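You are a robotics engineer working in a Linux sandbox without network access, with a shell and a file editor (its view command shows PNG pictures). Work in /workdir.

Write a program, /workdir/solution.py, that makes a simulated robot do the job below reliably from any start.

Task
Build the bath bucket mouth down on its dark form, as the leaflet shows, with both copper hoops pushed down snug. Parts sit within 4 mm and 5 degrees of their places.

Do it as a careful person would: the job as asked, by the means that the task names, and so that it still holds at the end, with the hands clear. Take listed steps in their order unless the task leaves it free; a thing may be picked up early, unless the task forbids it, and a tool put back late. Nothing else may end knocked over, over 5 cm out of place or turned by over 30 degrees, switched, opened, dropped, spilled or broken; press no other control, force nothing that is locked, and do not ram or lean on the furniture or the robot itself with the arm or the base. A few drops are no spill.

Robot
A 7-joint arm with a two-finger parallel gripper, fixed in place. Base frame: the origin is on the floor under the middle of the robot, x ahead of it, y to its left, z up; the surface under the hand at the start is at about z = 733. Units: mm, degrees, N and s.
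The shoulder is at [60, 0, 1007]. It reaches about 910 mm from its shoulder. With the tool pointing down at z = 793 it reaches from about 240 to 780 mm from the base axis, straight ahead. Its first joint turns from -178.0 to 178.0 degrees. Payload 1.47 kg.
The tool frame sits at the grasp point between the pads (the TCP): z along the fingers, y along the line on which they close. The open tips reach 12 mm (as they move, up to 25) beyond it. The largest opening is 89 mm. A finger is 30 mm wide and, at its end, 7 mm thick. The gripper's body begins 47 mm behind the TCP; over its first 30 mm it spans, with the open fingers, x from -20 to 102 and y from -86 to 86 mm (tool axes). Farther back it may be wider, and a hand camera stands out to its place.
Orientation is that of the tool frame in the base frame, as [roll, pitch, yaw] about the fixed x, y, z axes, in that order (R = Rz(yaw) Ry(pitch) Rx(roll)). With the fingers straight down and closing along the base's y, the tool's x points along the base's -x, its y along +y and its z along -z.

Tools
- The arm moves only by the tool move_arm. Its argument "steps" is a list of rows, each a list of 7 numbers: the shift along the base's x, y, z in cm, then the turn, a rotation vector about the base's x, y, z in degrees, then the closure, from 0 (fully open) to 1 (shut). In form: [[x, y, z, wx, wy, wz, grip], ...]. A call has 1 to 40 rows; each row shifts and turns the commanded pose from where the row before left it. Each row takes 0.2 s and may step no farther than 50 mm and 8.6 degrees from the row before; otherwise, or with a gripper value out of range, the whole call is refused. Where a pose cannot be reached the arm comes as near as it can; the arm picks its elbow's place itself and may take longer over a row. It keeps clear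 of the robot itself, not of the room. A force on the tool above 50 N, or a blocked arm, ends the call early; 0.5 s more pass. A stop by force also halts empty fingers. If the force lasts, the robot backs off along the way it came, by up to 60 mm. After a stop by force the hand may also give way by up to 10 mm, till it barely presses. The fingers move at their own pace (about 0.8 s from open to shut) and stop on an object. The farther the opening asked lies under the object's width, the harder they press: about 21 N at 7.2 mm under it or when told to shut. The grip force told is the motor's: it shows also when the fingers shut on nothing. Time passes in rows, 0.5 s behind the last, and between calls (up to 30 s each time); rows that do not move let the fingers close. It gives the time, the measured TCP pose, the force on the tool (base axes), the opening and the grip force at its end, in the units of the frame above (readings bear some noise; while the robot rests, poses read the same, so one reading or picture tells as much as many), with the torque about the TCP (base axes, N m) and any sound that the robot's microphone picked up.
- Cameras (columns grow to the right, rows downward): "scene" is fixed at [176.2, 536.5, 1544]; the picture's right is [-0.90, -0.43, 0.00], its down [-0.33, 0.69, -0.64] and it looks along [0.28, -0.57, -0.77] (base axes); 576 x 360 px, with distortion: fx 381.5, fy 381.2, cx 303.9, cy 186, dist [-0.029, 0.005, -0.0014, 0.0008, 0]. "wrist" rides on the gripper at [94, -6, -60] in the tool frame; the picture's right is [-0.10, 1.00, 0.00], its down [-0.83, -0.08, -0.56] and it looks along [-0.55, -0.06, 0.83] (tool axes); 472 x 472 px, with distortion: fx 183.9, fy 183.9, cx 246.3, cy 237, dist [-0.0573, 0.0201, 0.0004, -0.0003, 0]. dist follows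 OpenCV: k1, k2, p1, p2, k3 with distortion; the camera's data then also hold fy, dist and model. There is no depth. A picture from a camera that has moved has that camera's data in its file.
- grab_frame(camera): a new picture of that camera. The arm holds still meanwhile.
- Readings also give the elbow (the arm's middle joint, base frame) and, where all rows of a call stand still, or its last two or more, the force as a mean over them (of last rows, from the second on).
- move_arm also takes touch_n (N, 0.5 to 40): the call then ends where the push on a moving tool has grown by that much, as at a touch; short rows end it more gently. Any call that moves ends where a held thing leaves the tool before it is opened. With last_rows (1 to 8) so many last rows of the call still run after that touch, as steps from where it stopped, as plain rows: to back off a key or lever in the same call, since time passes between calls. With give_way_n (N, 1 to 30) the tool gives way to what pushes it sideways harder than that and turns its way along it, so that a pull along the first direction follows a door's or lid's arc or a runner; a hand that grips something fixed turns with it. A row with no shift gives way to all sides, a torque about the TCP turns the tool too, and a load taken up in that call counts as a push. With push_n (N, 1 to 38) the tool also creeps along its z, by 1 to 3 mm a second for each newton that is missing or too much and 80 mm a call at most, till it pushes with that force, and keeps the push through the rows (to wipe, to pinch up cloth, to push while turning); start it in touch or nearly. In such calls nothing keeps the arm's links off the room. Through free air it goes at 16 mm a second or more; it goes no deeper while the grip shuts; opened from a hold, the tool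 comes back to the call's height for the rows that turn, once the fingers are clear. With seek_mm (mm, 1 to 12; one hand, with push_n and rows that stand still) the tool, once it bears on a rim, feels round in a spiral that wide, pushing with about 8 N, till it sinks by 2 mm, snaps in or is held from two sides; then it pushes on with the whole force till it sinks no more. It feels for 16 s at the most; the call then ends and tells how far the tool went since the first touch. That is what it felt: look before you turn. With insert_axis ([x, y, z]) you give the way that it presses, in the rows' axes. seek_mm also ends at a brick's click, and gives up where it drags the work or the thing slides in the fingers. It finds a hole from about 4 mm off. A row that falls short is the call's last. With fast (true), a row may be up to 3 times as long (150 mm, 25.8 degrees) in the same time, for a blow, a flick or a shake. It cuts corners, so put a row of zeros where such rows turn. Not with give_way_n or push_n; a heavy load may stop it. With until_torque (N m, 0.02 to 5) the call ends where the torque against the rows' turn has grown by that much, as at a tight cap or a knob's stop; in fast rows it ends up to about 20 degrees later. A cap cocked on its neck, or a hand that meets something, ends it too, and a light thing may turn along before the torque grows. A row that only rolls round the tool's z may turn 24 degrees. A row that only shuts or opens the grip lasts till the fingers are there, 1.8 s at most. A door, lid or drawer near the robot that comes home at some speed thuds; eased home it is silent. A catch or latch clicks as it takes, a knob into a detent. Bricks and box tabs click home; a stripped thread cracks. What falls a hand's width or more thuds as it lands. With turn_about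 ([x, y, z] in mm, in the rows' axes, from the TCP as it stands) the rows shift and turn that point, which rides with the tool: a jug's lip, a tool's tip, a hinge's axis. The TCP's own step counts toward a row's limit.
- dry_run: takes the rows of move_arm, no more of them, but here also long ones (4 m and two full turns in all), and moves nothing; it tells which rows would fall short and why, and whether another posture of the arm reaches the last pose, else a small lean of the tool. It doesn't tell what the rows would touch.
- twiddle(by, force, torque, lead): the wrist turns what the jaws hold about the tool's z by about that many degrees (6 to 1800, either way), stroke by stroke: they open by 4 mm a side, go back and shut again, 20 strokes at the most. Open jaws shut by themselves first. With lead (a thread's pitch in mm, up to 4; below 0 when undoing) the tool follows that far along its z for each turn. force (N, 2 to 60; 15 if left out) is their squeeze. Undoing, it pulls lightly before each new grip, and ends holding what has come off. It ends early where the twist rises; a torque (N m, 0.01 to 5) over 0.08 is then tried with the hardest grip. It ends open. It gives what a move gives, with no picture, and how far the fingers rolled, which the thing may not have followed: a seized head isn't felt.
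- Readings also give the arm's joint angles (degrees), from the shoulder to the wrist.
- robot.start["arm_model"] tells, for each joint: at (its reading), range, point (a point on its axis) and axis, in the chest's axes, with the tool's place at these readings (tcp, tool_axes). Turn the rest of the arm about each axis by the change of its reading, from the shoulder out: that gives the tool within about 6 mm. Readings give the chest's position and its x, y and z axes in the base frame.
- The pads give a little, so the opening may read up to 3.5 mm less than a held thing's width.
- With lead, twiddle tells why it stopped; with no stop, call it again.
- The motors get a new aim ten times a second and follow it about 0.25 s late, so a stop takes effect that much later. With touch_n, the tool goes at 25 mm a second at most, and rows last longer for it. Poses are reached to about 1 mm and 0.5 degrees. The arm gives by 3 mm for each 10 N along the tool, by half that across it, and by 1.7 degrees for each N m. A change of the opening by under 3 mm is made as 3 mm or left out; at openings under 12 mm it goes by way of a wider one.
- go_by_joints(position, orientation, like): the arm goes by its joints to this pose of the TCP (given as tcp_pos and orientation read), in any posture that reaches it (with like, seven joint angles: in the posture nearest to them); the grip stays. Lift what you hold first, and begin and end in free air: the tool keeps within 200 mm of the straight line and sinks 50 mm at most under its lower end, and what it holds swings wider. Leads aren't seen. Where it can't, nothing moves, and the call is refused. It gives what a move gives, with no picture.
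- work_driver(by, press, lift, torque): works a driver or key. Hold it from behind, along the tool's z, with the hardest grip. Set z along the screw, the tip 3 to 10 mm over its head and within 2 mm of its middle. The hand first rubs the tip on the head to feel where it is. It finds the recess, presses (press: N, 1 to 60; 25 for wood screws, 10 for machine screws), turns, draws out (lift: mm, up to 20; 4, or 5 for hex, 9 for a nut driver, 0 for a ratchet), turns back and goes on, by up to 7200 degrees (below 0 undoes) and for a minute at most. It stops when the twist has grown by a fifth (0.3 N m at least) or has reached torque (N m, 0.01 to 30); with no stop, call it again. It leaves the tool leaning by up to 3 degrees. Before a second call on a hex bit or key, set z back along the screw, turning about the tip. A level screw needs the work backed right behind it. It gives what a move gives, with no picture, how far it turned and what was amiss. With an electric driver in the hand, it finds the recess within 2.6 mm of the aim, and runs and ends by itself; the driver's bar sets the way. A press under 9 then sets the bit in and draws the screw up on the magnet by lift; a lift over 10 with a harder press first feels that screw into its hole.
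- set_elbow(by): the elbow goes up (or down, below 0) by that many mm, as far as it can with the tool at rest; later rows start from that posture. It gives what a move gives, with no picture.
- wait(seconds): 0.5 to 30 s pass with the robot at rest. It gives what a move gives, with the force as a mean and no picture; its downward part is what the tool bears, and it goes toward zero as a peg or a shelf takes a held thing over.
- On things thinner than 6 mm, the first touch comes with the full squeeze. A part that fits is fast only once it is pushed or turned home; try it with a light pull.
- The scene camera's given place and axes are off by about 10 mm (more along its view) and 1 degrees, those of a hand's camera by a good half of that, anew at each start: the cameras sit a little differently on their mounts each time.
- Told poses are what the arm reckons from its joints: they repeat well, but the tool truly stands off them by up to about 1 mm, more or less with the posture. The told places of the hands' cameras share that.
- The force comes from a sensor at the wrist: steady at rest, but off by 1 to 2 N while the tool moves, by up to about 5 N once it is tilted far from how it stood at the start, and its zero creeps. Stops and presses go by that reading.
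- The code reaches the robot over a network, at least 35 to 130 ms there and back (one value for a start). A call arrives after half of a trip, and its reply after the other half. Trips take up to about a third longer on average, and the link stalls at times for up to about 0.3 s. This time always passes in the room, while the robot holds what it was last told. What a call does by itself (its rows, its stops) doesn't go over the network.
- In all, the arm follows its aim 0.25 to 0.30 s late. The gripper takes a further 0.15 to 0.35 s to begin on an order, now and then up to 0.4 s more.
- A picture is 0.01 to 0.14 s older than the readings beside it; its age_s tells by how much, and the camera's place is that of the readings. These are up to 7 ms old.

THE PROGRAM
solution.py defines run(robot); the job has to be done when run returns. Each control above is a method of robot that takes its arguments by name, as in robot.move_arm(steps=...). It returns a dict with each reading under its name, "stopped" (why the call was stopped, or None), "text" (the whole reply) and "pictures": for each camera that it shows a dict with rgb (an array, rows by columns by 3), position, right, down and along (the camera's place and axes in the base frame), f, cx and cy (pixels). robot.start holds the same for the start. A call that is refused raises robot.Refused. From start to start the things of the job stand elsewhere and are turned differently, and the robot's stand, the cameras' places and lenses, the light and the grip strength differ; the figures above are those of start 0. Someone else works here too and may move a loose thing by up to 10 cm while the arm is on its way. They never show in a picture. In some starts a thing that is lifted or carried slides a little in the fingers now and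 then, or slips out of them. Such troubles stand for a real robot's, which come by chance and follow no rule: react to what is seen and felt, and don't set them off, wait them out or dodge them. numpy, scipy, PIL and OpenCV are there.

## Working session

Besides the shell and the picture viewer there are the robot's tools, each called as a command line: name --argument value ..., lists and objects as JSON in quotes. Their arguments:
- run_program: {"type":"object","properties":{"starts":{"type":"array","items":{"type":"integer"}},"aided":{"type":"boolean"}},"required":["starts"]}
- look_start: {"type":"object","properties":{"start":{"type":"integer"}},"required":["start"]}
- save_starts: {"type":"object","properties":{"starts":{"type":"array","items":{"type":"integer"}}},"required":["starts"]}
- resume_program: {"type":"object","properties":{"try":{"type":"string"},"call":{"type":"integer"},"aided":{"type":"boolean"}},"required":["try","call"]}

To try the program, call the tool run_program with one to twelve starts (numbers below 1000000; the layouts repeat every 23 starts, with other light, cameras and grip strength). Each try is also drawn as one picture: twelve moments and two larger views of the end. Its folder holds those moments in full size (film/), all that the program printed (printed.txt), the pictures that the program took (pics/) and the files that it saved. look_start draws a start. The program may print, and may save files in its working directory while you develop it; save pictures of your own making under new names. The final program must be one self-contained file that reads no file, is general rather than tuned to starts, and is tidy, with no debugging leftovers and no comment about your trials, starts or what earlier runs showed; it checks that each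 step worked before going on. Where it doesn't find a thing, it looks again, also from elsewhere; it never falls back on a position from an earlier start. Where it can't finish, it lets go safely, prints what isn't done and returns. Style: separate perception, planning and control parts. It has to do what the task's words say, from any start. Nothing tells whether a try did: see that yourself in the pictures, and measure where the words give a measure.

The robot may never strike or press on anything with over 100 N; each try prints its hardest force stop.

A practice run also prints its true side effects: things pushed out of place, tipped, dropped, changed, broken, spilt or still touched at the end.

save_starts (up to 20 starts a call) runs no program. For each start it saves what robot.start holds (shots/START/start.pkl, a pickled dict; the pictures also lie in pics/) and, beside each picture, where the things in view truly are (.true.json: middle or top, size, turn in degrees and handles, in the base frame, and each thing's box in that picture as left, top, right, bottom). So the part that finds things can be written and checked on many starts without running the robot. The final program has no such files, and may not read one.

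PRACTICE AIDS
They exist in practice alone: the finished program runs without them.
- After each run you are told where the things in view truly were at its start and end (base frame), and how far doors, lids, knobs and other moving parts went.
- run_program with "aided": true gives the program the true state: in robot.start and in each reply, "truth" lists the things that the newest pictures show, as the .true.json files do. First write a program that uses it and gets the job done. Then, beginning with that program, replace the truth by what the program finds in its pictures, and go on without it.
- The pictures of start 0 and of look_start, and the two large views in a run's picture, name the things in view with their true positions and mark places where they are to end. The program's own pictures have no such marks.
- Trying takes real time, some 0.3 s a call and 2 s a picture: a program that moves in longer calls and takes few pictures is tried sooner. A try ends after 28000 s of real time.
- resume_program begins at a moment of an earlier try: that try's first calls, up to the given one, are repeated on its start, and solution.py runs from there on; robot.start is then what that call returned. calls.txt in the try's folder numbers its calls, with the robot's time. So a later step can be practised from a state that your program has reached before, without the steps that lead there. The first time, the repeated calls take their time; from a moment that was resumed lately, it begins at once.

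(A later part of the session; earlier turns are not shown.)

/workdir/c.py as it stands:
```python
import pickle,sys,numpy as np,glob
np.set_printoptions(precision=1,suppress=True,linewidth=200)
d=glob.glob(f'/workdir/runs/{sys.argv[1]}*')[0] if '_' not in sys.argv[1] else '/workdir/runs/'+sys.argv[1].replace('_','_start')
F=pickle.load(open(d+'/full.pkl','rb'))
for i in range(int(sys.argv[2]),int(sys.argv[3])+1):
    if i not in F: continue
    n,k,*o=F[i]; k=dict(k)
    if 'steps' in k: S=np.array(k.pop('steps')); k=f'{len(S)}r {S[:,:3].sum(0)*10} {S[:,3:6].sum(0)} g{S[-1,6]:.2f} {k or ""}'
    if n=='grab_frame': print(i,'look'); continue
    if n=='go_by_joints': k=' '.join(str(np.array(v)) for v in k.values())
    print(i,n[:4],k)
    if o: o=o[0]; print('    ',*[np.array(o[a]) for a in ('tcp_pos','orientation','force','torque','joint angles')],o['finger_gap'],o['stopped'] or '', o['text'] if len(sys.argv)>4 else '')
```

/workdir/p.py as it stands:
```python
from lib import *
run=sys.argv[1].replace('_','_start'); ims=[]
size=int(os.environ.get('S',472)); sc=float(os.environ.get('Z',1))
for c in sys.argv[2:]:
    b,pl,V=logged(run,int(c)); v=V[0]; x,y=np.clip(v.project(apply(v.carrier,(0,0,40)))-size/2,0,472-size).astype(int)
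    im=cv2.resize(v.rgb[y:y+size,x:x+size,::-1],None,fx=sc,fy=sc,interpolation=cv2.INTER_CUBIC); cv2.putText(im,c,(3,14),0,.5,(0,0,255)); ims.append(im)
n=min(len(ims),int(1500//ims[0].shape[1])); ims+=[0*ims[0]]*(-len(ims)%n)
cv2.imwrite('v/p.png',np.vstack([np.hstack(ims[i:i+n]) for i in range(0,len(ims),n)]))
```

```bash
cd /workdir && cat src/40_space.py src/41_grips.py src/42_plans.py | grep -v '^\s*$' | head -c 29900
```

```text
# ======================================================================================
# Planning: reach and clearance
# ======================================================================================
LIFT = 36.0
HOVER = 6.0
ARM_RADIUS = 60.0
class Kinematics:
    """The arm's joints, from the model that the robot tells."""
    def __init__(self, start):
        model = start["arm_model"]
        chest = shift(*start["chest position"])
        chest[:3, :3] = np.transpose(start["chest axes"])
        self.rest = np.array(model["at"])
        self.low, self.high = np.transpose(model["range"])
        self.points = apply(chest, model["point"])
        self.axes = unit(model["axis"] @ chest[:3, :3].T)
        self.tool = chest @ frame(model["tcp"], model["tool_axes"][2], x=model["tool_axes"][0])
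        self.shoulder = self.points[0]
        self.span = np.linalg.norm(self.points[[3, 5]] - self.points[[0, 3]], axis=1).sum()
        wrist = apply(inverse(self.tool), self.points[5])
        self.wrist_offset, self.wrist_depth = np.hypot(*wrist[:2]), -wrist[2]
    def bearing(self, point):
        return heading(point - self.shoulder)
    def forward(self, joints):
        """The tool's pose, and a point on and the direction of each joint's axis."""
        spin, offset = np.eye(3), np.zeros(3)
        points, axes = np.empty((7, 3)), np.empty((7, 3))
        for k, angle in enumerate(np.radians(joints - self.rest)):
            points[k], axes[k] = spin @ self.points[k] + offset, spin @ self.axes[k]
            spin = spin @ cv2.Rodrigues(self.axes[k] * angle)[0]
            offset = points[k] - spin @ self.points[k]
        pose = shift(*offset)
        pose[:3, :3] = spin
        return pose @ self.tool, points, axes
    def solve(self, pose, joints, elbow_up=False, spare=5.0):
        """The joints nearest to the given ones that reach the pose with some way to spare, or None."""
        joints = np.array(joints, float)
        for _ in range(25):
            now, points, axes = self.forward(joints)
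            error = np.r_[(pose[:3, 3] - now[:3, 3]) / 300, cv2.Rodrigues(pose[:3, :3] @ now[:3, :3].T)[0].ravel()]
            if np.abs(error).max() < 0.002:
                joints[6] = wrap(joints[6]) if elbow_up else joints[6]
                bent = np.linalg.norm(points[5] - self.shoulder) < self.span - spare
                within = np.minimum(joints - self.low, self.high - joints).min() > spare
                return joints if bent and within else None
            jacobian = np.vstack([np.cross(axes, now[:3, 3] - points).T / 300, axes.T])
            jacobian[:, 2] *= not elbow_up
            step = jacobian.T @ np.linalg.solve(jacobian @ jacobian.T + 0.001 * np.eye(6), error)
            joints += np.degrees(step / max(1, np.abs(step).max() / 0.5))
        return None
    def may_reach(self, pose):
        x, y, z = (self.shoulder - pose[:3, 3]) @ pose[:3, :3]
        return np.hypot(np.hypot(x, y) - self.wrist_offset, z + self.wrist_depth) < self.span
    def posture(self, pose):
        """The joints that reach the pose with the elbow up, or None."""
        if not self.may_reach(pose):
            return None
        seed = np.array([self.bearing(apply(pose, (0, 0, -self.wrist_depth))), 15, 0, 110, 0, 60, 0.0])
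        now = self.forward(seed)[0]
        now = turn(*unit(np.cross(now[:3, 2], pose[:3, 2])) * angle_between(now[:3, 2], pose[:3, 2])) @ now
        seed[6] = heading(pose[:3, 0] @ now[:3, :3])
        return self.solve(pose, seed, elbow_up=True)
    def follow(self, poses, joints=None, spare=5.0):
        """The joints at the end of straight moves through the poses, or None."""
        joints = self.posture(poses[0]) if joints is None else joints
        for a, b in zip(poses, poses[1:]):
            for pose in between(a, b, 60, 15):
                if joints is not None:
                    joints = self.solve(pose, joints, spare=spare)
        return joints
    def sweep(self, start, goal):
        """The joints and the tool's poses on the way as all joints turn evenly."""
        count = int(np.abs((goal - start) * [3, 3, 2, 3, 2, 2, 1]).max() / 10) + 3
        return [(joints, self.forward(joints)[0]) for joints in np.linspace(start, goal, count)]
    def forearm(self, joints):
        """Points along the middle of the arm from the elbow to the wrist."""
        tool, points, _ = self.forward(joints)
        return np.vstack([np.linspace(points[3], points[5], 8), apply(tool, [0, 0, -self.wrist_depth])])
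class Hand:
    """The shape of the gripper with its camera and wrist."""
    def __init__(self, camera):
        x, y, z = camera
        self.fixed = [((20, x + 20), (y - 22, y + 22), (z - 50, z + 13)), ((-40, 40), (-40, 40), (-290, -175))]
        self.shapes = {}
    def at(self, pose, gap):
        gap = round(gap)
        if gap not in self.shapes:
            boxes = [box(*ranges, spacing=40) for ranges in hand_boxes(gap) + self.fixed]
            self.shapes[gap] = sum(boxes[1:], boxes[0])
        return Thing(self.shapes[gap], pose)
class Space:
    """The things that a move has to keep clear of."""
    def __init__(self, things):
        self.things = list(things)
        self.centres = np.array([thing.centre for thing in self.things])
        self.radii = np.array([thing.shape.radius for thing in self.things])
        self.cloud = np.vstack([apply(thing.pose, thing.shape.edges[:, 0]) for thing in self.things])
    def clearance(self, body, limit=10.0):
        """The room between a body and the things, up to the limit."""
        near = np.linalg.norm(self.centres - body.centre, axis=1) < self.radii + body.shape.radius + limit
        corners = body.corners
        return min([body.distance(self.cloud, limit).min()]
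                   + [self.things[k].distance(corners, limit).min() for k in np.flatnonzero(near)])
    def distance(self, points, limit=10.0):
        return min(thing.distance(points, limit).min() for thing in self.things)
class Planner:
    """Checks moves for reach and clearance. A load is a thing whose pose is given in the tool's frame."""
    def __init__(self, start, camera):
        self.kinematics, self.hand = Kinematics(start), Hand(camera)
    def downward(self, point, twist, pitch=0.0):
        """The tool pointing down at a point, its camera turned by the twist from the far side."""
        return (shift(*point) @ turn(0, 0, self.kinematics.bearing(point) - twist) @ turn(180, 0, 0)
                @ turn(0, pitch, 0))
    def room(self, space, pose, gap, load=None, limit=10.0):
        bodies = [self.hand.at(pose, gap)] + ([Thing(load.shape, pose @ load.pose)] if load else [])
        return min(space.clearance(body, limit) for body in bodies)
    def is_clear(self, space, poses, gap, load=None, margin=2.0, step=15.0):
        """Whether straight moves through the poses keep the margin."""
        way = [poses[0]] + [pose for a, b in zip(poses, poses[1:]) for pose in between(a, b, step, 10)]
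        return all(self.room(space, pose, gap, load, margin + 1) >= margin for pose in way)
    def arm_is_clear(self, space, joints):
        return joints is not None and space.distance(self.kinematics.forearm(joints), ARM_RADIUS) >= ARM_RADIUS
    def raised(self, pose, height):
        """The pose lifted to the height, and drawn in as far as the reach asks for."""
        lift = max(height - pose[2, 3], 0)
        for share in (0, 0.25, 0.6):
            above = moved(pose, lift * (UP - share * level(self.kinematics.bearing(pose[:3, 3]))))
            if lift == 0 or self.kinematics.posture(above) is not None:
                break
        return above
    def stops(self, start, goal):
        """The joints at which a swing has to stop over so that the tool does not sag on its way."""
        first, middle, last = (self.kinematics.forward(q)[0] for q in (start, (start + goal) / 2, goal))
        sag = (first[:3, 3] + last[:3, 3]) / 2 - middle[:3, 3]
        if sag[2] < 40 and np.linalg.norm(sag) < 170:
            return [goal]
        joints = self.kinematics.solve(moved(middle, max(sag[2], 0) * UP), (start + goal) / 2)
        joints = (start + goal) / 2 if joints is None else joints
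        return self.stops(start, joints) + self.stops(joints, goal)
    def swing_is_clear(self, space, start, goal, gap, load):
        return all(self.room(space, pose, gap, load, 25) > 20 and self.arm_is_clear(space, joints)
                   for joints, pose in self.kinematics.sweep(start, goal))
    def route(self, space, start, joints, goal, gap, load):
        """The pose to rise to, and the joints to swing through from there to above the goal."""
        margins = [self.room(space, pose, gap, load, 6.0) - 1.5 for pose in (start, goal)]
        for height in min(start[2, 3], goal[2, 3]) + np.arange(0, 450 * (margins[1] > -2), 30):
            first, last = self.raised(start, height), self.raised(goal, height)
            ends = self.kinematics.follow([start, first], joints, -2), self.kinematics.posture(last)
            if ends[0] is not None and ends[1] is not None:
                stops = self.stops(*ends)
                if (all(self.swing_is_clear(space, *leg, gap, load) for leg in zip([ends[0]] + stops, stops))
                        and self.is_clear(space, [start, first], gap, load, margins[0])
                        and self.is_clear(space, [last, goal], gap, load, margins[1])):
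                    return first, stops
        raise Trouble("there is no free way to a pose")
# ======================================================================================
# Planning: grips
# ======================================================================================
# In the part's frame, `local` is the tool's pose at the deepest and `give` how far it may stay short.
Grip = collections.namedtuple("Grip", "cost local give width")
# `pose` is the tool's pose on the part, `before` the one that it comes from, `cramp` the room that it lacks.
Grasp = collections.namedtuple("Grasp", "cost cramp grip pose before opening")
BOTTOM_DEPTH = 20.0
HOOP_DEPTH = 10.0
SIDE_BITE = 7.0
def pinch(cost, tips, width, give):
    """The grip whose fingertips are at this pose."""
    return Grip(cost, tips @ shift(0, 0, -fingertip(width)), -give * tips[:3, 2], width)
def face_grips(kit):
    """Grips on the two faces of a stave's narrow end, which stands clear of the bucket's bottom."""
    for tilt, flip in itertools.product((0, 10, -10, 20, -20, 30, -30), (90, -90)):
        depth = 13.5 * kit.scale - 15 * abs(np.sin(np.radians(tilt)))
        tips = shift(0, 0, kit.stave_length / 2 - depth) @ turn(180 + tilt, 0, 0) @ turn(0, 0, flip)
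        yield pinch(abs(tilt), tips, kit.stave_thickness, 3)
def side_grip(kit, face, tilt, along, flip, roll):
    """A grip across a stave's width, from over one face (1: round, -1: flat).
    The tool leans towards the narrow end by the tilt, and sideways by the roll.
    """
    sine, cosine, sense = abs(np.sin(np.radians(tilt))) + 1e-6, np.cos(np.radians(tilt)), np.copysign(1, tilt)
    behind, ahead = 4 * sine / cosine, min(4 * cosine / sine, 30)
    corner = np.array([2.1 * kit.scale - face * SIDE_BITE, 0, along + sense * (ahead - behind) / 2])
    tips = frame(corner + 15 * np.array([face * sine, 0, -sense * cosine]), (-face * cosine, 0, -sense * sine),
                 y=(0, flip, 0)) @ turn(roll, 0, 0)
    width = kit.stave_width(along)
    give = SIDE_BITE - 2 - face * width / 2 * abs(np.radians(roll))
    cost = abs(tilt) / 5 + abs(along) / 5 + 4 * abs(roll)
    return pinch(cost, tips, width, 0)._replace(give=np.array([face * give, 0, 0]))
def side_grips(kit, stave, tilts, alongs):
    faces = [face for face in (1, -1) if face * stave.pose[2, 0] > -0.3]
    return [side_grip(kit, *way) for way in itertools.product(faces, tilts, alongs, (1, -1), (0, 4, -4, 8, -8))]
def bottom_grips(kit):
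    """Grips on the bottom's faces, over the side that its x axis points to."""
    return [pinch(0, frame((kit.bottom_apothem - BOTTOM_DEPTH, 0, 0), (-1, 0, 0), y=flip * UP),
                  kit.bottom_thickness, 1) for flip in (1, -1)]
def hoop_grips(kit, hoop):
    """Grips on a hoop's wall, on the side that its x axis points to."""
    tips = shift(kit.hoop_radii[kit.hoops.index(hoop.shape)] - 0.6, 0, kit.hoop_height / 2 - HOOP_DEPTH)
    return [pinch(0, tips @ turn(180, 0, 0) @ turn(0, 0, flip), kit.hoop_wall + 2, 2) for flip in (90, -90)]
def deepest(planner, space, part, grip):
    """The tool's pose in this grip, as deep as there is room for, and by how much room is lacking.
    The pose is None if that is too shallow.
    """
    give, short = part.pose[:3, :3] @ grip.give, 0.0
    while short <= np.linalg.norm(give):
        pose = moved(part.pose @ grip.local, short * unit(give))
        room = planner.room(space, pose, grip.width, limit=1.5)
        if room > -0.7:
            return pose, short + 1.5 - room
        short -= room + 0.5
    return None, short
def grasps(planner, space, part, grips):
    """Those of the grips that the arm can reach and the hand has room for."""
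    for grip in grips:
        pose = part.pose @ grip.local
        if pose[2, 2] > -0.3 or not planner.arm_is_clear(space, planner.kinematics.posture(pose)):
            continue
        pose, cramp = deepest(planner, space, part, grip)
        if pose is None:
            continue
        for spare, before in itertools.product((14, 9, 5), (pose @ shift(0, 0, -28), moved(pose, 28 * UP))):
            if (planner.is_clear(space, [pose, before], grip.width + spare + 2, margin=-0.3, step=6)
                    and planner.kinematics.follow([before, pose, moved(pose, LIFT * UP)]) is not None):
                yield Grasp(grip.cost + (14 - spare) ** 2 / 5, cramp, grip, pose, before, grip.width + spare)
                break
@functools.cache
def pushers(depth):
    """Openings and tool poses for pushing along x at an upper edge in the origin, the most upright first.
    The tips reach below the edge by the depth, and meet it so steeply that they do not ride over it.
    """
    found = []
    leans = [(0, 0)] + list(itertools.product((10, 20, 27, 34, 41, 48), range(0, 360, 20)))
    fingers = {gap: np.vstack([box(*ranges, spacing=0.4).edges[:, 0] for ranges in hand_boxes(gap)[0:6:5]])
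               for gap in (0, 44)}
    for (lean, towards), gap, twist in itertools.product(leans, fingers, (90, -90, 0, 180, 50, -50, 130, -130)):
        pose = turn(*lean * level(towards)) @ turn(180, 0, 0) @ turn(0, 0, twist)
        x, y, z = apply(pose, fingers[gap]).T
        below, beside = z < z.min() + depth - 1.5, z < z.min() + depth + 0.5
        front = x[beside].max()
        touching = y[beside & (x > front - 1)]
        if front - x[below].max() < 1.3 and np.ptp(touching) < 32 and np.ptp(x[beside]) < 34:
            found.append((gap, moved(pose, (-front, -touching.mean(), -z.min() - depth))))
    return found
# ======================================================================================
# Planning: what to do with which part
# ======================================================================================
# A part is gripped, lifted by the vector `lift` and set down at the pose `place`.
Transfer = collections.namedtuple("Transfer", "part grasp lift place")
# The fingers go along the poses of the `way`, and so push a part through the poses of the `track`.
Push = collections.namedtuple("Push", "part opening way track")
GRIP_COSTS = (20, 32, 70)
RUN_UP = 2.5
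OVERHANG = BOTTOM_DEPTH + 5
def both_ways(*values):
    return [0] + [sign * value for value in values for sign in (1, -1)]
def whereabouts(stave):
    return (*np.round(stave.centre[:2] / 20), round(heading(stave.pose[:3, 2]) / 20))
class Strategy:
    """Finds the next move for a part. Each method gives None where it sees no way."""
    def __init__(self, planner, bench):
        self.planner, self.bench, self.kit = planner, bench, bench.kit
        self.pushed_from = []
    def way_out(self, space, part):
        """A lift that takes nothing else along."""
        least = min(space.clearance(part), 0) - 1.2
        for way in [UP] + list(unit(UP + 0.4 * level(np.arange(0, 360, 45)))):
            if all(space.clearance(part.moved(lift * way)) > least for lift in np.arange(3, LIFT, 4)):
                return LIFT * way
        return None
    def can_set_down(self, space, load, width, place):
        planner, pose = self.planner, place @ inverse(load.pose)
        above, behind = moved(pose, LIFT * UP), pose @ shift(0, 0, -LIFT)
        return (pose[2, 2] < 0.1 and planner.is_clear(space, [pose, behind], width + 16, margin=1.5, step=LIFT)
                and planner.arm_is_clear(space, planner.kinematics.follow([above, behind, pose]))
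                and planner.room(space, above, width, load) > 0)
    def transfers(self, part, grips, places, limit=np.inf, without=None):
        """The ways to take the part in one of the grips to one of the places, within a limit of cost."""
        space = Space(self.bench.others(part, without))
        lift = self.way_out(space, part)
        grips = [grip for grip in grips if grip.cost < limit and lift is not None]
        found = [grasp for grasp in grasps(self.planner, space, part, grips) if grasp.cost < limit]
        for grasp in sorted(found, key=lambda grasp: grasp.cost + 3 * grasp.cramp)[:25]:
            load = Thing(part.shape, inverse(grasp.pose) @ part.pose)
            for place in places:
                if self.can_set_down(space, load, grasp.grip.width, place):
                    yield Transfer(part, grasp, lift, place)
    def free_places(self, part, places, least):
        """Those of the places that leave this much room to the other loose parts, the roomiest first."""
        rivals = [other for other in self.bench.loose if other is not part]
        rooms = [min([separation(Thing(part.shape, place), other, 60.0) for other in rivals], default=60)
                 for place in places]
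        return [places[k] for k in np.argsort(np.negative(rooms), kind="stable") if rooms[k] > least]
    def slot_places(self, stave):
        places = [self.bench.board @ self.kit.in_slot(slot, side, 2.0) for slot in self.kit.slots for side in (1, -1)]
        return self.free_places(stave, places, 12)
    def flat_places(self, stave):
        kit, fixed = self.kit, Space(self.bench.fixtures)
        spots = [(*(kit.slots[k] + 15 * level(yaw))[:2], kit.slot_height, yaw)
                 for k in (2, 8, 3, 9, 1, 7, 4, 10) for yaw in (180, 0)]
        spots += [(*kit.slots[k][:2], kit.slot_height, yaw) for k in (2, 3, 8, 9) for yaw in (90, 270)]
        spots += itertools.product((10, -60, -130), (-190, 190, -260, -330, 330), [0], range(0, 360, 45))
        lying = shift(0, 0, kit.stave_thickness / 2) @ turn(0, 90, 0) @ turn(0, 0, 180 * (stave.pose[2, 0] > 0))
        places = [self.bench.board @ shift(x, y, z + HOVER) @ turn(0, 0, yaw) @ lying for x, y, z, yaw in spots]
        return self.free_places(
            stave, [place for place in places if fixed.clearance(Thing(kit.stave, place)) > HOVER - 0.5], 20)
    def for_bottom(self, bottom):
        """Takes the bottom by its upper side and lays it on the form so far out that the lower finger has room."""
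        poses = (bottom.pose @ turn(0, 0, spin) for spin in range(0, 360, 30))
        bottom.pose = max(poses, key=lambda pose: pose[2, 0])
        home = self.bench.places["the bottom"].pose
        places = [home @ turn(0, 0, spin) @ shift(OVERHANG, 0, 0) @ turn(flip, 0, 0)
                  for spin in range(0, 360, 30) for flip in (0, 180)]
        bearing = self.planner.kinematics.bearing(home[:3, 3])
        places.sort(key=lambda place: abs(abs(wrap(heading(-place[:3, 0]) - bearing)) - 65))
        return next(self.transfers(bottom, bottom_grips(self.kit), places), None)
    def for_hoop(self, hoop):
        """Takes a hoop by its wall and lowers it round the bucket until the inner finger is just over the rim."""
        kit, board = self.kit, self.bench.board
        over = board @ shift(0, 0, kit.rim + HOOP_DEPTH + 4 - kit.hoop_height / 2)
        places = [over @ turn(0, 0, spin) for spin in range(0, 360, 30)]
        for limit, pose in itertools.product((1, 20), [hoop.pose @ turn(0, 0, spin) for spin in range(0, 360, 20)]):
            hoop.pose = pose
            for move in self.transfers(hoop, hoop_grips(kit, hoop), places, limit):
                return move
        return None
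    def again(self, move, part):
        """The same transfer for the part as it has been seen since."""
        return next(self.transfers(part, [move.grasp.grip], [move.place]), None)
    def to_seat(self, stave, seat):
        return next(self.transfers(stave, face_grips(self.kit), [seat]), None)
    def to_slot(self, stave, limit, without=None):
        """Stands a stave up in a rack, where its narrow end can be taken by the faces."""
        grips = side_grips(self.kit, stave, (14, 22, 35, 45, 55), (18, 28, 38))
        if not self.bench.is_racked(stave):
            grips += face_grips(self.kit)
        return next(self.transfers(stave, grips, self.slot_places(without or stave), limit, without), None)
    def to_flat(self, stave, limit):
        """Lays a stave down at a spot from which it can be stood up."""
        grips = side_grips(self.kit, stave, both_ways(14, 24, 35, 45, 55), both_ways(14, 28, 38))
        dead_ends = set()
        for move in self.transfers(stave, grips, self.flat_places(stave), limit):
            laid = Thing(stave.shape, move.place).moved(-HOVER * UP)
            if id(move.place) not in dead_ends and self.to_slot(laid, GRIP_COSTS[0], stave):
                return move
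            dead_ends.add(id(move.place))
        return None
    def is_open(self, space, stave):
        """Whether there is a good grip on a lying stave."""
        grips = side_grips(self.kit, stave, both_ways(14, 24, 35, 45), both_ways(14, 28))
        good = grasps(self.planner, space, stave, [grip for grip in grips if grip.cost < GRIP_COSTS[0]])
        return any(grasp.cost < GRIP_COSTS[0] for grasp in good) and self.way_out(space, stave) is not None
    def tracks(self, space, stave):
        """Where to push a lying stave, which way, and the poses that it is free to go through.
        The end that is pushed follows the finger, and the other one runs along the stave's length.
        """
        own = frame(stave.centre, UP, x=stave.pose[:3, 2])
        half, face = self.kit.stave_length / 2, np.copysign(1, stave.pose[2, 0])
        least = min(space.clearance(stave.moved(2 * UP)), 1) - 1.5
        def is_free(pose):
            part = Thing(stave.shape, moved(pose, 2 * UP))
            return self.bench.is_over_table(part.centre) and space.clearance(part) > least
        for end, slant in itertools.product((1, -1), (0, 90, -90, 45, -45)):
            ahead, aside, _ = 5 * level(slant)
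            step = (own @ shift(-end * (half + ahead), 0, 0) @ turn(0, 0, end * np.degrees(aside / half / 2))
                    @ shift(end * half, 0, 0) @ inverse(own))
            if abs(slant) == 90:
                along, direction = 0.75 * end * half, np.sign(slant) * own[:3, 1]
                point = (2 if face > 0 else -5, face * np.sign(slant) * self.kit.stave_width(along) / 2, along)
            else:
                point, direction = (4.5 * face, 0, end * half), -end * own[:3, 0]
            poses = (np.linalg.matrix_power(step, count) @ stave.pose for count in range(1, 21))
            yield apply(stave.pose, point), direction, list(itertools.takewhile(is_free, poses))
    def finger_way(self, space, start, gap, offsets, least):
        """The start shifted by the offsets for as long as the hand can follow, unless that ends too soon."""
        planner, kinematics = self.planner, self.planner.kinematics
        way = list(itertools.takewhile(lambda pose: kinematics.may_reach(pose) and planner.room(space, pose, gap, limit=2) > 0.8,
                                       (moved(start, offset) for offset in offsets)))
        if len(way) < least or not planner.is_clear(space, [way[0], moved(way[0], LIFT * UP)], gap, margin=0.8):
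            return []
        joints = kinematics.posture(moved(way[0], LIFT * UP))
        for count, pose in enumerate(way):
            joints = None if joints is None else kinematics.solve(pose, joints)
            if not planner.arm_is_clear(space, joints):
                return way[:count]
        return way
    def pushes(self, space, stave):
        """The pushes that the hand can give a lying stave."""
        for point, direction, track in self.tracks(space, stave):
            offsets = [-RUN_UP * direction] + [apply(pose @ inverse(stave.pose), point) - point for pose in track]
            counts, edge = list(range(4, len(track) + 1, 4)), frame(point, UP, x=direction)
            depths = [depth for depth in (8.5, 6, 4.5, 3) if space.distance(apply(edge, [(-5, 0, -depth)])) > 0.8]
            for gap, local in itertools.takewhile(lambda _: counts, itertools.chain(*map(pushers, depths[:2]))):
                way = self.finger_way(space, edge @ local, gap, offsets, counts[0] + 1)
                while counts and len(way) > counts[0]:
                    count = counts.pop(0)
                    yield Push(stave, gap, way[:count + 1], track[:count])
    def into_the_open(self, stave, most):
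        """The first of at most so many pushes that bring a stave to where it can be gripped well."""
        space = Space(self.bench.others(stave))
        if abs(stave.pose[2, 2]) > 0.5 or self.is_open(space, stave):
            return None
        queue, seen = [(stave, [])], {whereabouts(part) for part in self.pushed_from + [stave]}
        for part, before in itertools.islice(queue, 40):
            onward = []
            for move in sorted(self.pushes(space, part), key=lambda move: len(move.track)):
                goal, nearly = (self.bench.settled(Thing(stave.shape, move.track[k])) for k in (-1, -3))
                if self.is_open(space, goal) and self.is_open(space, nearly):
                    return (before + [move])[0]
                if whereabouts(goal) not in seen and len(before) + 1 < most:
                    seen.add(whereabouts(goal))
                    onward.append((goal, before + [move]))
            queue += onward[::-1]
        return None
    def preparations(self, staves, levels):
        """Moves that bring one of the staves nearer to standing in a rack, the safest first."""
        for limit, most in levels:
            yield from (self.to_slot(stave, limit) for stave in staves)
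            yield from (self.to_flat(stave, limit) for stave in staves)
            yield from (self.into_the_open(stave, most) for stave in staves if most)
    def next_for_seat(self, seat):
        """The next move towards filling a seat. Staves that the growing wall would shut in come first."""
        bench, kit = self.bench, self.kit
        staves = sorted(bench.loose_of(kit.stave), key=lambda stave: -stave.centre[2])
        wall = [part for part in bench.places.values() if part.shape is kit.stave]
        urgent = [stave for stave in staves if np.linalg.norm((stave.centre - bench.board[:3, 3])[:2]) < 165
                  and not self.is_open(Space(bench.fixtures + wall), stave)]
        moves = itertools.chain(
            (self.to_seat(stave, seat) for stave in urgent), self.preparations(urgent, zip(GRIP_COSTS, (0, 1))),
            (self.to_seat(stave, seat) for stave in staves), self.preparations(staves, zip(GRIP_COSTS, (0, 1, 3))))
        return next(filter(None, moves), None)
```

```bash
cd /workdir && ls runs/029_start14 runs/029_start14/film && cat runs/029_start14/trace.txt | head -70
```

```text
runs/029_start14:
calls.txt
film
film.png
full.pkl
log.pkl
pics
printed.txt
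s_0500.pkl
s_0683.pkl
solution.py
trace.txt

runs/029_start14/film:
00_0s.png
01_36s.png
02_108s.png
03_151s.png
04_211s.png
05_329s.png
06_453s.png
07_690s.png
08_809s.png
09_949s.png
10_1166s.png
11_1362s.png
 500     0 STEP the large hoop
 500     0  pick [-57 260   8] h168 x0.0 z1.0 c0 -> [  0   0 117] h0 x0.0 z1.0
 507   764   seen 0.57 [-0.1 -0.1  0. ] [-0.3  0.3  0. ] [-57 260   8] h82 x-0.0 z1.0
 512   773  picked True 3.6 3.39 [ 1.1 -0.9 -1.7]
 516   776   load 0.53 [-0.3 -0.5 -2.5] [-0.1 -1.2  0.1]
 519   779   load 0.54 [-0.1 -0.1 -0.1] [-0.  -0.1  0. ]
 522   782   load 0.54 [ 0.  -0.  -0.1] [ 0.  -0.1 -0. ]
 546   813 HOOP 0.6 [ 0.4  0.2 44.2] [ 0.3 -6.  -0. ]
 551   824   touch 6 1.19 [ 1.2 -1.  -0.3] 
 551   824 press 30 6 46.87 [ 2.3 -0.1 -0.1] [ 1.2 -1.  -0.3]
 558   839   touch 6 1.77 [-0.8 -0.9  4.1] 
 558   839 press 210 6 49.5 [ 0.8 -1.2 -0.2] [-0.8 -0.9  4.1]
 565   854 press 120 6 48.28 [ 0.8 -1.  -0.3] [ 1.1 -1.8  1.4]
 572   868 press 300 6 47.48 [ 1.  -1.1 -0.3] [ 0.8 -1.1 -0.2]
 592   893 HOOP 0.6 [ 1.8 -0.2 39.2] [2.8 4.7 0.2]
 597   904   touch 15 2.42 [ 0.5 -1.   4.2] 
 597   904 press 60 15 44.05 [ 0.7 -1.2  0. ] [ 0.5 -1.   4.2]
 604   918   touch 15 3.89 [-3.2 -0.3 10.4] 
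 604   918 press 240 15 45.56 [ 0.6 -1.3 -0.2] [-3.2 -0.3 10.4]
 611   934   touch 15 5.68 [ 0.5 -1.  -0.1] stopped in row 15: the force o
 611   934 press 150 15 47.48 [ 0.9 -0.9 -0.3] [ 0.5 -1.  -0.1]
 618   949   touch 15 1.69 [ 1.6 -2.1  0.5] 
 618   949 press 330 15 43.34 [ 1.  -1.5 -0.2] [ 1.6 -2.1  0.5]
 638   973 HOOP 0.61 [ 1.4 -1.1 38.2] [ 2.6  5.5 -0. ]
 643   985   touch 30 2.0 [ 0.9 -1.4  3.1] 
 643   985 press 30 30 43.54 [ 1.1 -1.5  0.2] [ 0.9 -1.4  3.1]
 650   999   touch 30 4.12 [-2.   0.  10.3] 
 650   999 press 210 30 45.86 [-0.1 -1.4  0. ] [-2.   0.  10.3]
 657  1015   touch 30 3.89 [-2.  -1.6  9. ] 
 657  1015 press 120 30 45.66 [ 1.1 -1.2 -0.1] [-2.  -1.6  9. ]
 663  1028   touch 30 2.15 [-1.8  0.2  7.5] 
 663  1028 press 300 30 43.85 [ 1.  -1.3  0.1] [-1.8  0.2  7.5]
 683  1052 HOOP 0.61 [ 0.6 -0.9 32.9] [ 1.1  5.4 -0. ]
 683  1052 STEP the small hoop
 683  1052  pick [ -93 -311    8] h-155 x0.0 z1.0 c0 -> [  0   0 117] h0 x0.0 z1.0
 689  1062   seen 0.55 [-0.3 -0.1  0. ] [-0.3 -0.   0. ] [ -94 -311    8] h130 x0.0 z1.0
 691  1066   touch 8 1.12 [ 1.  -1.2  0. ] 
 694  1070  picked True 3.6 3.39 [ 1.  -0.8 -1.1]
 698  1076   load 0.52 [-0.2  0.2 -3. ] [-0.  -1.2 -0.1]
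 701  1079   load 0.52 [ 0.  -0.  -0.2] [ 0.  -0.2 -0. ]
 704  1082   load 0.5 [-0.3  0.1 -0.4] [ 0.2  0.  -0. ]
 728  1111 HOOP 0.62 [-1.3  0.3 89.4] [-2.2 -4.8  0.4]
 733  1121   touch 6 19.5 [ 1.  -0.6  0.7] stopped in row 5: the force on
 733  1121 press 30 6 111.23 [ 0.9 -0.9  0.1] [ 1.  -0.6  0.7]
 740  1132   touch 6 21.42 [ 0.7 -1.2  0. ] stopped in row 4: the force on
 740  1132 press 210 6 113.15 [ 0.8 -1.   0.1] [ 0.7 -1.2  0. ]
 747  1147   touch 6 1.92 [-1.2 -0.8  4.2] 
 747  1147 press 120 6 93.38 [0.7 0.  0.5] [-1.2 -0.8  4.2]
 754  1160   touch 6 6.39 [ 0.6 -1.1  1. ] stopped in row 14: the force o
 754  1160 press 300 6 98.12 [ 0.9 -1.2  0.3] [ 0.6 -1.1  1. ]
 774  1186 HOOP 0.63 [-1.1  0.4 91.4] [-0.1 -4.1  0.2]
 779  1198   touch 15 3.85 [-2.4 -0.7  8.7] 
 779  1198 press 60 15 95.49 [ 0.9 -1.1 -0.1] [-2.4 -0.7  8.7]
 786  1211   touch 15 3.49 [ 0.5 -0.8  5.6] 
 786  1211 press 240 15 95.19 [ 0.8 -1.1  0.1] [ 0.5 -0.8  5.6]
 793  1226   touch 15 1.44 [ 0.9 -1.1  0.4] 
 793  1226 press 150 15 92.87 [ 0.7 -1.2  0.3] [ 0.9 -1.1  0.4]
 800  1239   touch 15 4.53 [-2.5  0.1  9.4] 
 800  1239 press 330 15 96.3 [ 1.1 -1.   0.4] [-2.5  0.1  9.4]
 820  1263 HOOP 0.58 [ 0.  -0.1 92.2] [ 0.7 -0.3 -0. ]
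 825  1275   touch 30 6.4 [-4.1 -0.3 14. ] 
 825  1275 press 30 30 93.58 [2.4 0.  0.6] [-4.1 -0.3 14. ]
 831  1288   touch 30 6.88 [-2.5  2.5 14.3] 
 831  1288 press 210 30 93.98 [ 0.6 -1.2  0.5] [-2.5  2.5 14.3]
 838  1303   touch 30 5.84 [-4.  -0.7 11.1] 
 838  1303 press 120 30 92.97 [ 0.8 -0.9  0.5] [-4.  -0.7 11.1]
 845  1316   touch 30 6.73 [-1.9  1.3 12.9] 
 845  1316 press 300 30 93.88 [ 1.1 -1.   0.3] [-1.9  1.3 12.9]
 865  1340 HOOP 0.55 [ 0.5  0.1 90.3] [ 1.9 -0.3  0.1]
```

```bash
cd /workdir && python c.py 029_14 523 548
```

```text
523 move 2r [-0.2  0.2 -4.4] [0.  0.2 0.1] g1.00 
     [545.1 -86.4 892.2] [178.4   0.2 -91.4] [ 1.2 -1.  -1.4] [ 0.2  0.1 -0. ] [-10.3  10.2   0.2 116.9  -0.1  54.4  81.4] 3.6  
524 move 2r [-0.6 -0.6  0.3] [-0.2 -0.1  0.1] g1.00 
     [543.9 -87.1 892.5] [178.4   0.2 -91.5] [ 0.8 -1.3 -1.2] [ 0.2  0.  -0. ] [-10.4  10.    0.2 117.1  -0.1  54.4  81.3] 3.6  
525 move 5r [ 0.6  0.1 -8. ] [-0.2 -0.1  0.2] g1.00 {'touch_n': 4}
     [544.3 -87.1 883.8] [178.6  -0.3 -90.9] [ 1.  -0.9 -0.9] [0.1 0.1 0. ] [-10.2  10.6   0.2 117.9  -0.7  52.8  81.3] 3.6  
526 move 2r [0. 0. 0.] [0. 0. 0.] g0.80 
     [544.7 -87.2 884.1] [178.6  -0.3 -90.9] [ 0.9 -1.1 -0.3] [ 0.2  0.1 -0. ] [-10.2  10.7   0.2 117.8  -0.7  52.8  81.3] 16.7  
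527 move 5r [ 0.7  0.1 30. ] [0. 0. 0.] g0.80 
     [545.2 -87.3 914.2] [178.6  -0.3 -90.9] [ 0.7 -1.  -0.4] [ 0.2  0.1 -0. ] [-10.1   8.5   0.1 115.4  -0.6  57.5  81.3] 16.7  
528 move 2r [0. 0. 0.] [0. 0. 0.] g1.00 
     [545.3 -87.3 914.3] [178.6  -0.3 -90.9] [ 0.7 -1.  -0.1] [ 0.2  0.1 -0. ] [-10.1   8.5   0.1 115.3  -0.6  57.5  81.3] 0.0  
529 go_b [ 488.5 -176.3  965.2] [-180.   -15.  -142.4] [-16.5   5.6   0.  109.9 -12.6  73.8 130.4]
     [ 488.4 -176.2  965.7] [-179.9  -14.9 -142.3] [ 1.2 -1.   0.3] [ 0.2  0.2 -0.1] [ -9.8   5.5  -7.  109.9 -12.   73.6 129.7] 0.0  
530 move 2r [ 0.2 -0.1 -0.5] [ 0.   0.1 -0.1] g1.00 
     [ 488.2 -176.3  964.5] [-179.9  -14.9 -142.4] [ 1.  -1.1  0.2] [ 0.2  0.2 -0.1] [ -9.8   5.6  -7.  110.1 -11.9  73.5 129.8] 0.0  
531 look
532 go_b [492.5   3.7 965.2] [-180.   -15.  -119.5] [  6.7  -0.2   0.  116.7 -12.6  72.8 130.9]
     [492.8   3.  964.5] [-179.9  -14.9 -119.6] [ 1.1 -0.9 -0.3] [ 0.1  0.2 -0.1] [  2.3  -0.1   4.2 116.7 -12.6  72.7 130.9] 0.0  
533 move 2r [-0.2  0.6  0.7] [-0.   0.1  0.1] g1.00 
     [492.8   3.9 965.6] [-179.9  -14.9 -119.6] [ 0.6 -1.  -0.2] [ 0.1  0.1 -0. ] [  2.4  -0.2   4.3 116.7 -12.6  72.8 131. ] 0.0  
534 look
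535 go_b [522.6   2.9 955.1] [180.  -30.    0.4] [  0.3 -16.5   0.  148.6  -0.   17.9  -0. ]
     [522.4   2.9 954.7] [179.9 -30.    0.3] [ 1.1 -0.5 -1.8] [0.1 0.  0. ] [  0.1 -16.5   0.3 148.6  -0.2  17.9   0.3] 0.0  
536 move 2r [0.2 0.  0.5] [0.1 0.  0.1] g1.00 
     [522.4   2.9 955.9] [179.9 -30.    0.3] [ 0.8 -0.6 -2. ] [ 0.1 -0.   0. ] [  0.1 -16.6   0.3 148.5  -0.2  18.1   0.3] 0.0  
537 look
538 go_b [ 518.5 -177.   955.1] [180.  -30.  -21.1] [-21.1 -10.7   0.  143.1  -0.   17.6  -0. ]
     [ 518.7 -176.2  955.7] [-179.8  -30.   -21.1] [ 0.7 -0.9 -2. ] [ 0.1 -0.   0. ] [-19.9 -10.8  -1.2 143.1   0.   17.7   0. ] 0.0  
539 move 2r [-0.1 -0.8 -0.5] [-0.2  0.1 -0.1] g1.00 
     [ 518.4 -177.2  955. ] [179.7 -30.  -20.9] [ 0.8 -0.5 -2. ] [ 0. -0.  0.] [-20.3 -10.7  -0.8 143.2  -1.1  17.5   0.7] 0.0  
540 look
541 go_b [ 388.6 -174.1  975.2] [180.   -5.  102.1] [ -30.1  -16.4    0.   131.9    4.    67.9 -133.8]
     [ 389.1 -174.3  975.6] [-180.    -4.9  102.2] [ 0.9 -1.2 -0.1] [0.2 0.1 0. ] [ -29.2  -16.4   -0.7  131.8    3.7   67.9 -133.5] 0.0  
542 move 2r [-0.5  0.2 -0.4] [ 0.1  0.  -0.1] g1.00 
     [ 388.3 -174.1  975.5] [-179.9   -4.9  102.1] [ 0.9 -1.2  0. ] [0.2 0.1 0. ] [ -29.2  -16.5   -0.7  131.9    3.6   67.9 -133.5] 0.0  
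543 look
544 go_b [392.6   5.8 975.1] [180.  -5. 131.] [  -1.4  -24.4    0.   138.7    3.9   69.2 -133.9]
     [392.5   6.5 975.4] [179.9  -4.9 130.8] [ 0.9 -1.4 -0.1] [ 0.2  0.1 -0. ] [  -0.4  -24.5   -0.8  138.7    3.6   69.1 -133.3] 0.0  
545 move 2r [ 0.1 -0.7 -0.2] [0.  0.1 0.2] g1.00 
     [392.5   5.1 975.5] [179.9  -4.9 131.3] [ 1.1 -1.5  0. ] [0.2 0.2 0. ] [  -0.4  -24.5   -1.   138.7    3.5   69.1 -133.9] 0.0  
546 look
547 go_b [547.  -32.6 900.8] [180.   -0.   28.7] [ -3.8   7.7   0.  119.1  -0.   53.3 -32.6]
     [547.3 -33.  900.6] [179.9   0.   28.6] [ 0.9 -1.  -0.4] [0.2 0.1 0. ] [ -4.4   7.7   0.6 119.1  -0.1  53.2 -32.3] 0.0  
548 move 4r [ -0.3   0.4 -59.8] [0.1 0.  0.1] g1.00 
     [546.6 -32.3 841.5] [180.    0.   28.7] [ 0.9 -1.3  0. ] [ 0.2  0.2 -0. ] [ -4.4  13.2   0.6 122.8  -0.2  44.  -32.3] 0.0  
```

```bash
cd /workdir && python p.py 029_14 516 522 531 537 540 546 && ls -la v/p.png
```

```text
-rw-r--r-- 1 agent agent 2105317 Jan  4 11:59 v/p.png
```

View /workdir/v/p.png

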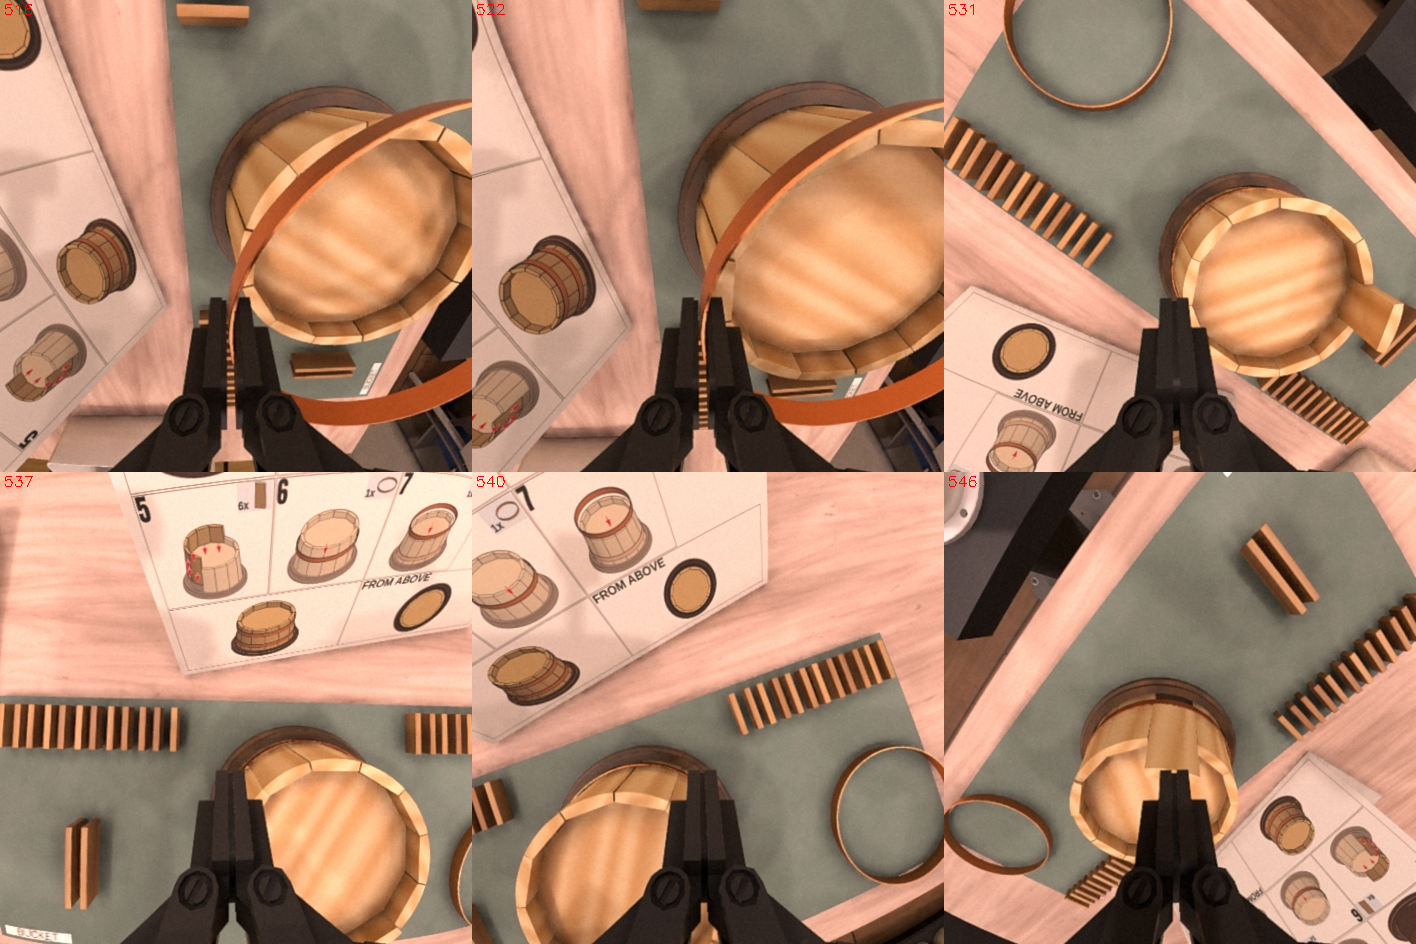

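```bash
cd /workdir && python -c "
import cv2
im=cv2.imread('runs/029_start14/film.png'); print(im.shape); h=im.shape[0]; cv2.imwrite('v/p.png',im[int(h*0.5):])"; cat truth.py | head -30; tail -5 runs/029_start14/printed.txt | cut -c1-300
```

```text
(1000, 1280, 3)
import json,os,numpy as np
def truth(i):
    i%=23; out=[]
    for j in (i,i+23):
        for c in ('scene','wrist'):
            f=f'/workdir/shots/{j}/pics/000_{c}.true.json'
            if os.path.exists(f):
                for x in json.load(open(f))['things']:
                    if not any(y['name']==x['name'] and np.linalg.norm(np.subtract(x['centre'],y['centre']))<5 for y in out): out.append(x)
    return out
if __name__=='__main__':
  for i in range(23):
    t=truth(i); f=[x for x in t if x['name']=='bucket form']
    if not f: print(i,'no form'); continue
    f=f[0]; a=np.radians(f['yaw']+90); R=np.array([[np.cos(a),np.sin(a)],[-np.sin(a),np.cos(a)]]); s=f['size'][0]/225
    def loc(x): return tuple(int(round(v)) for v in [*(R@(np.array(x['centre'][:2])-f['centre'][:2])/s),(x['centre'][2]-f['foot_top_z'][0])])
    print(i,'s=%.3f'%s,f['centre'][:2],f['yaw']+90,'bot',[loc(x)[:2] for x in t if 'bottom' in x['name']], set(x['name'] for x in t)-{'bucket form','bucket stave','bucket bottom','small copper hoop','large copper hoop'})
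    print('    up',[(*loc(x)[:2],int((x['yaw']-f['yaw']-90+180)%360-180)) for x in t if 'stave' in x['name'] and x['tilt']==2])
    print('    other',[(*loc(x),int((x['yaw']-f['yaw']-90+180)%360-180),x['tilt'],int(np.diff(x['foot_top_z'])[0])) for x in t if 'stave' in x['name'] and x['tilt']!=2])
resumed 028_start14/s_0499.pkl
missing 0
```

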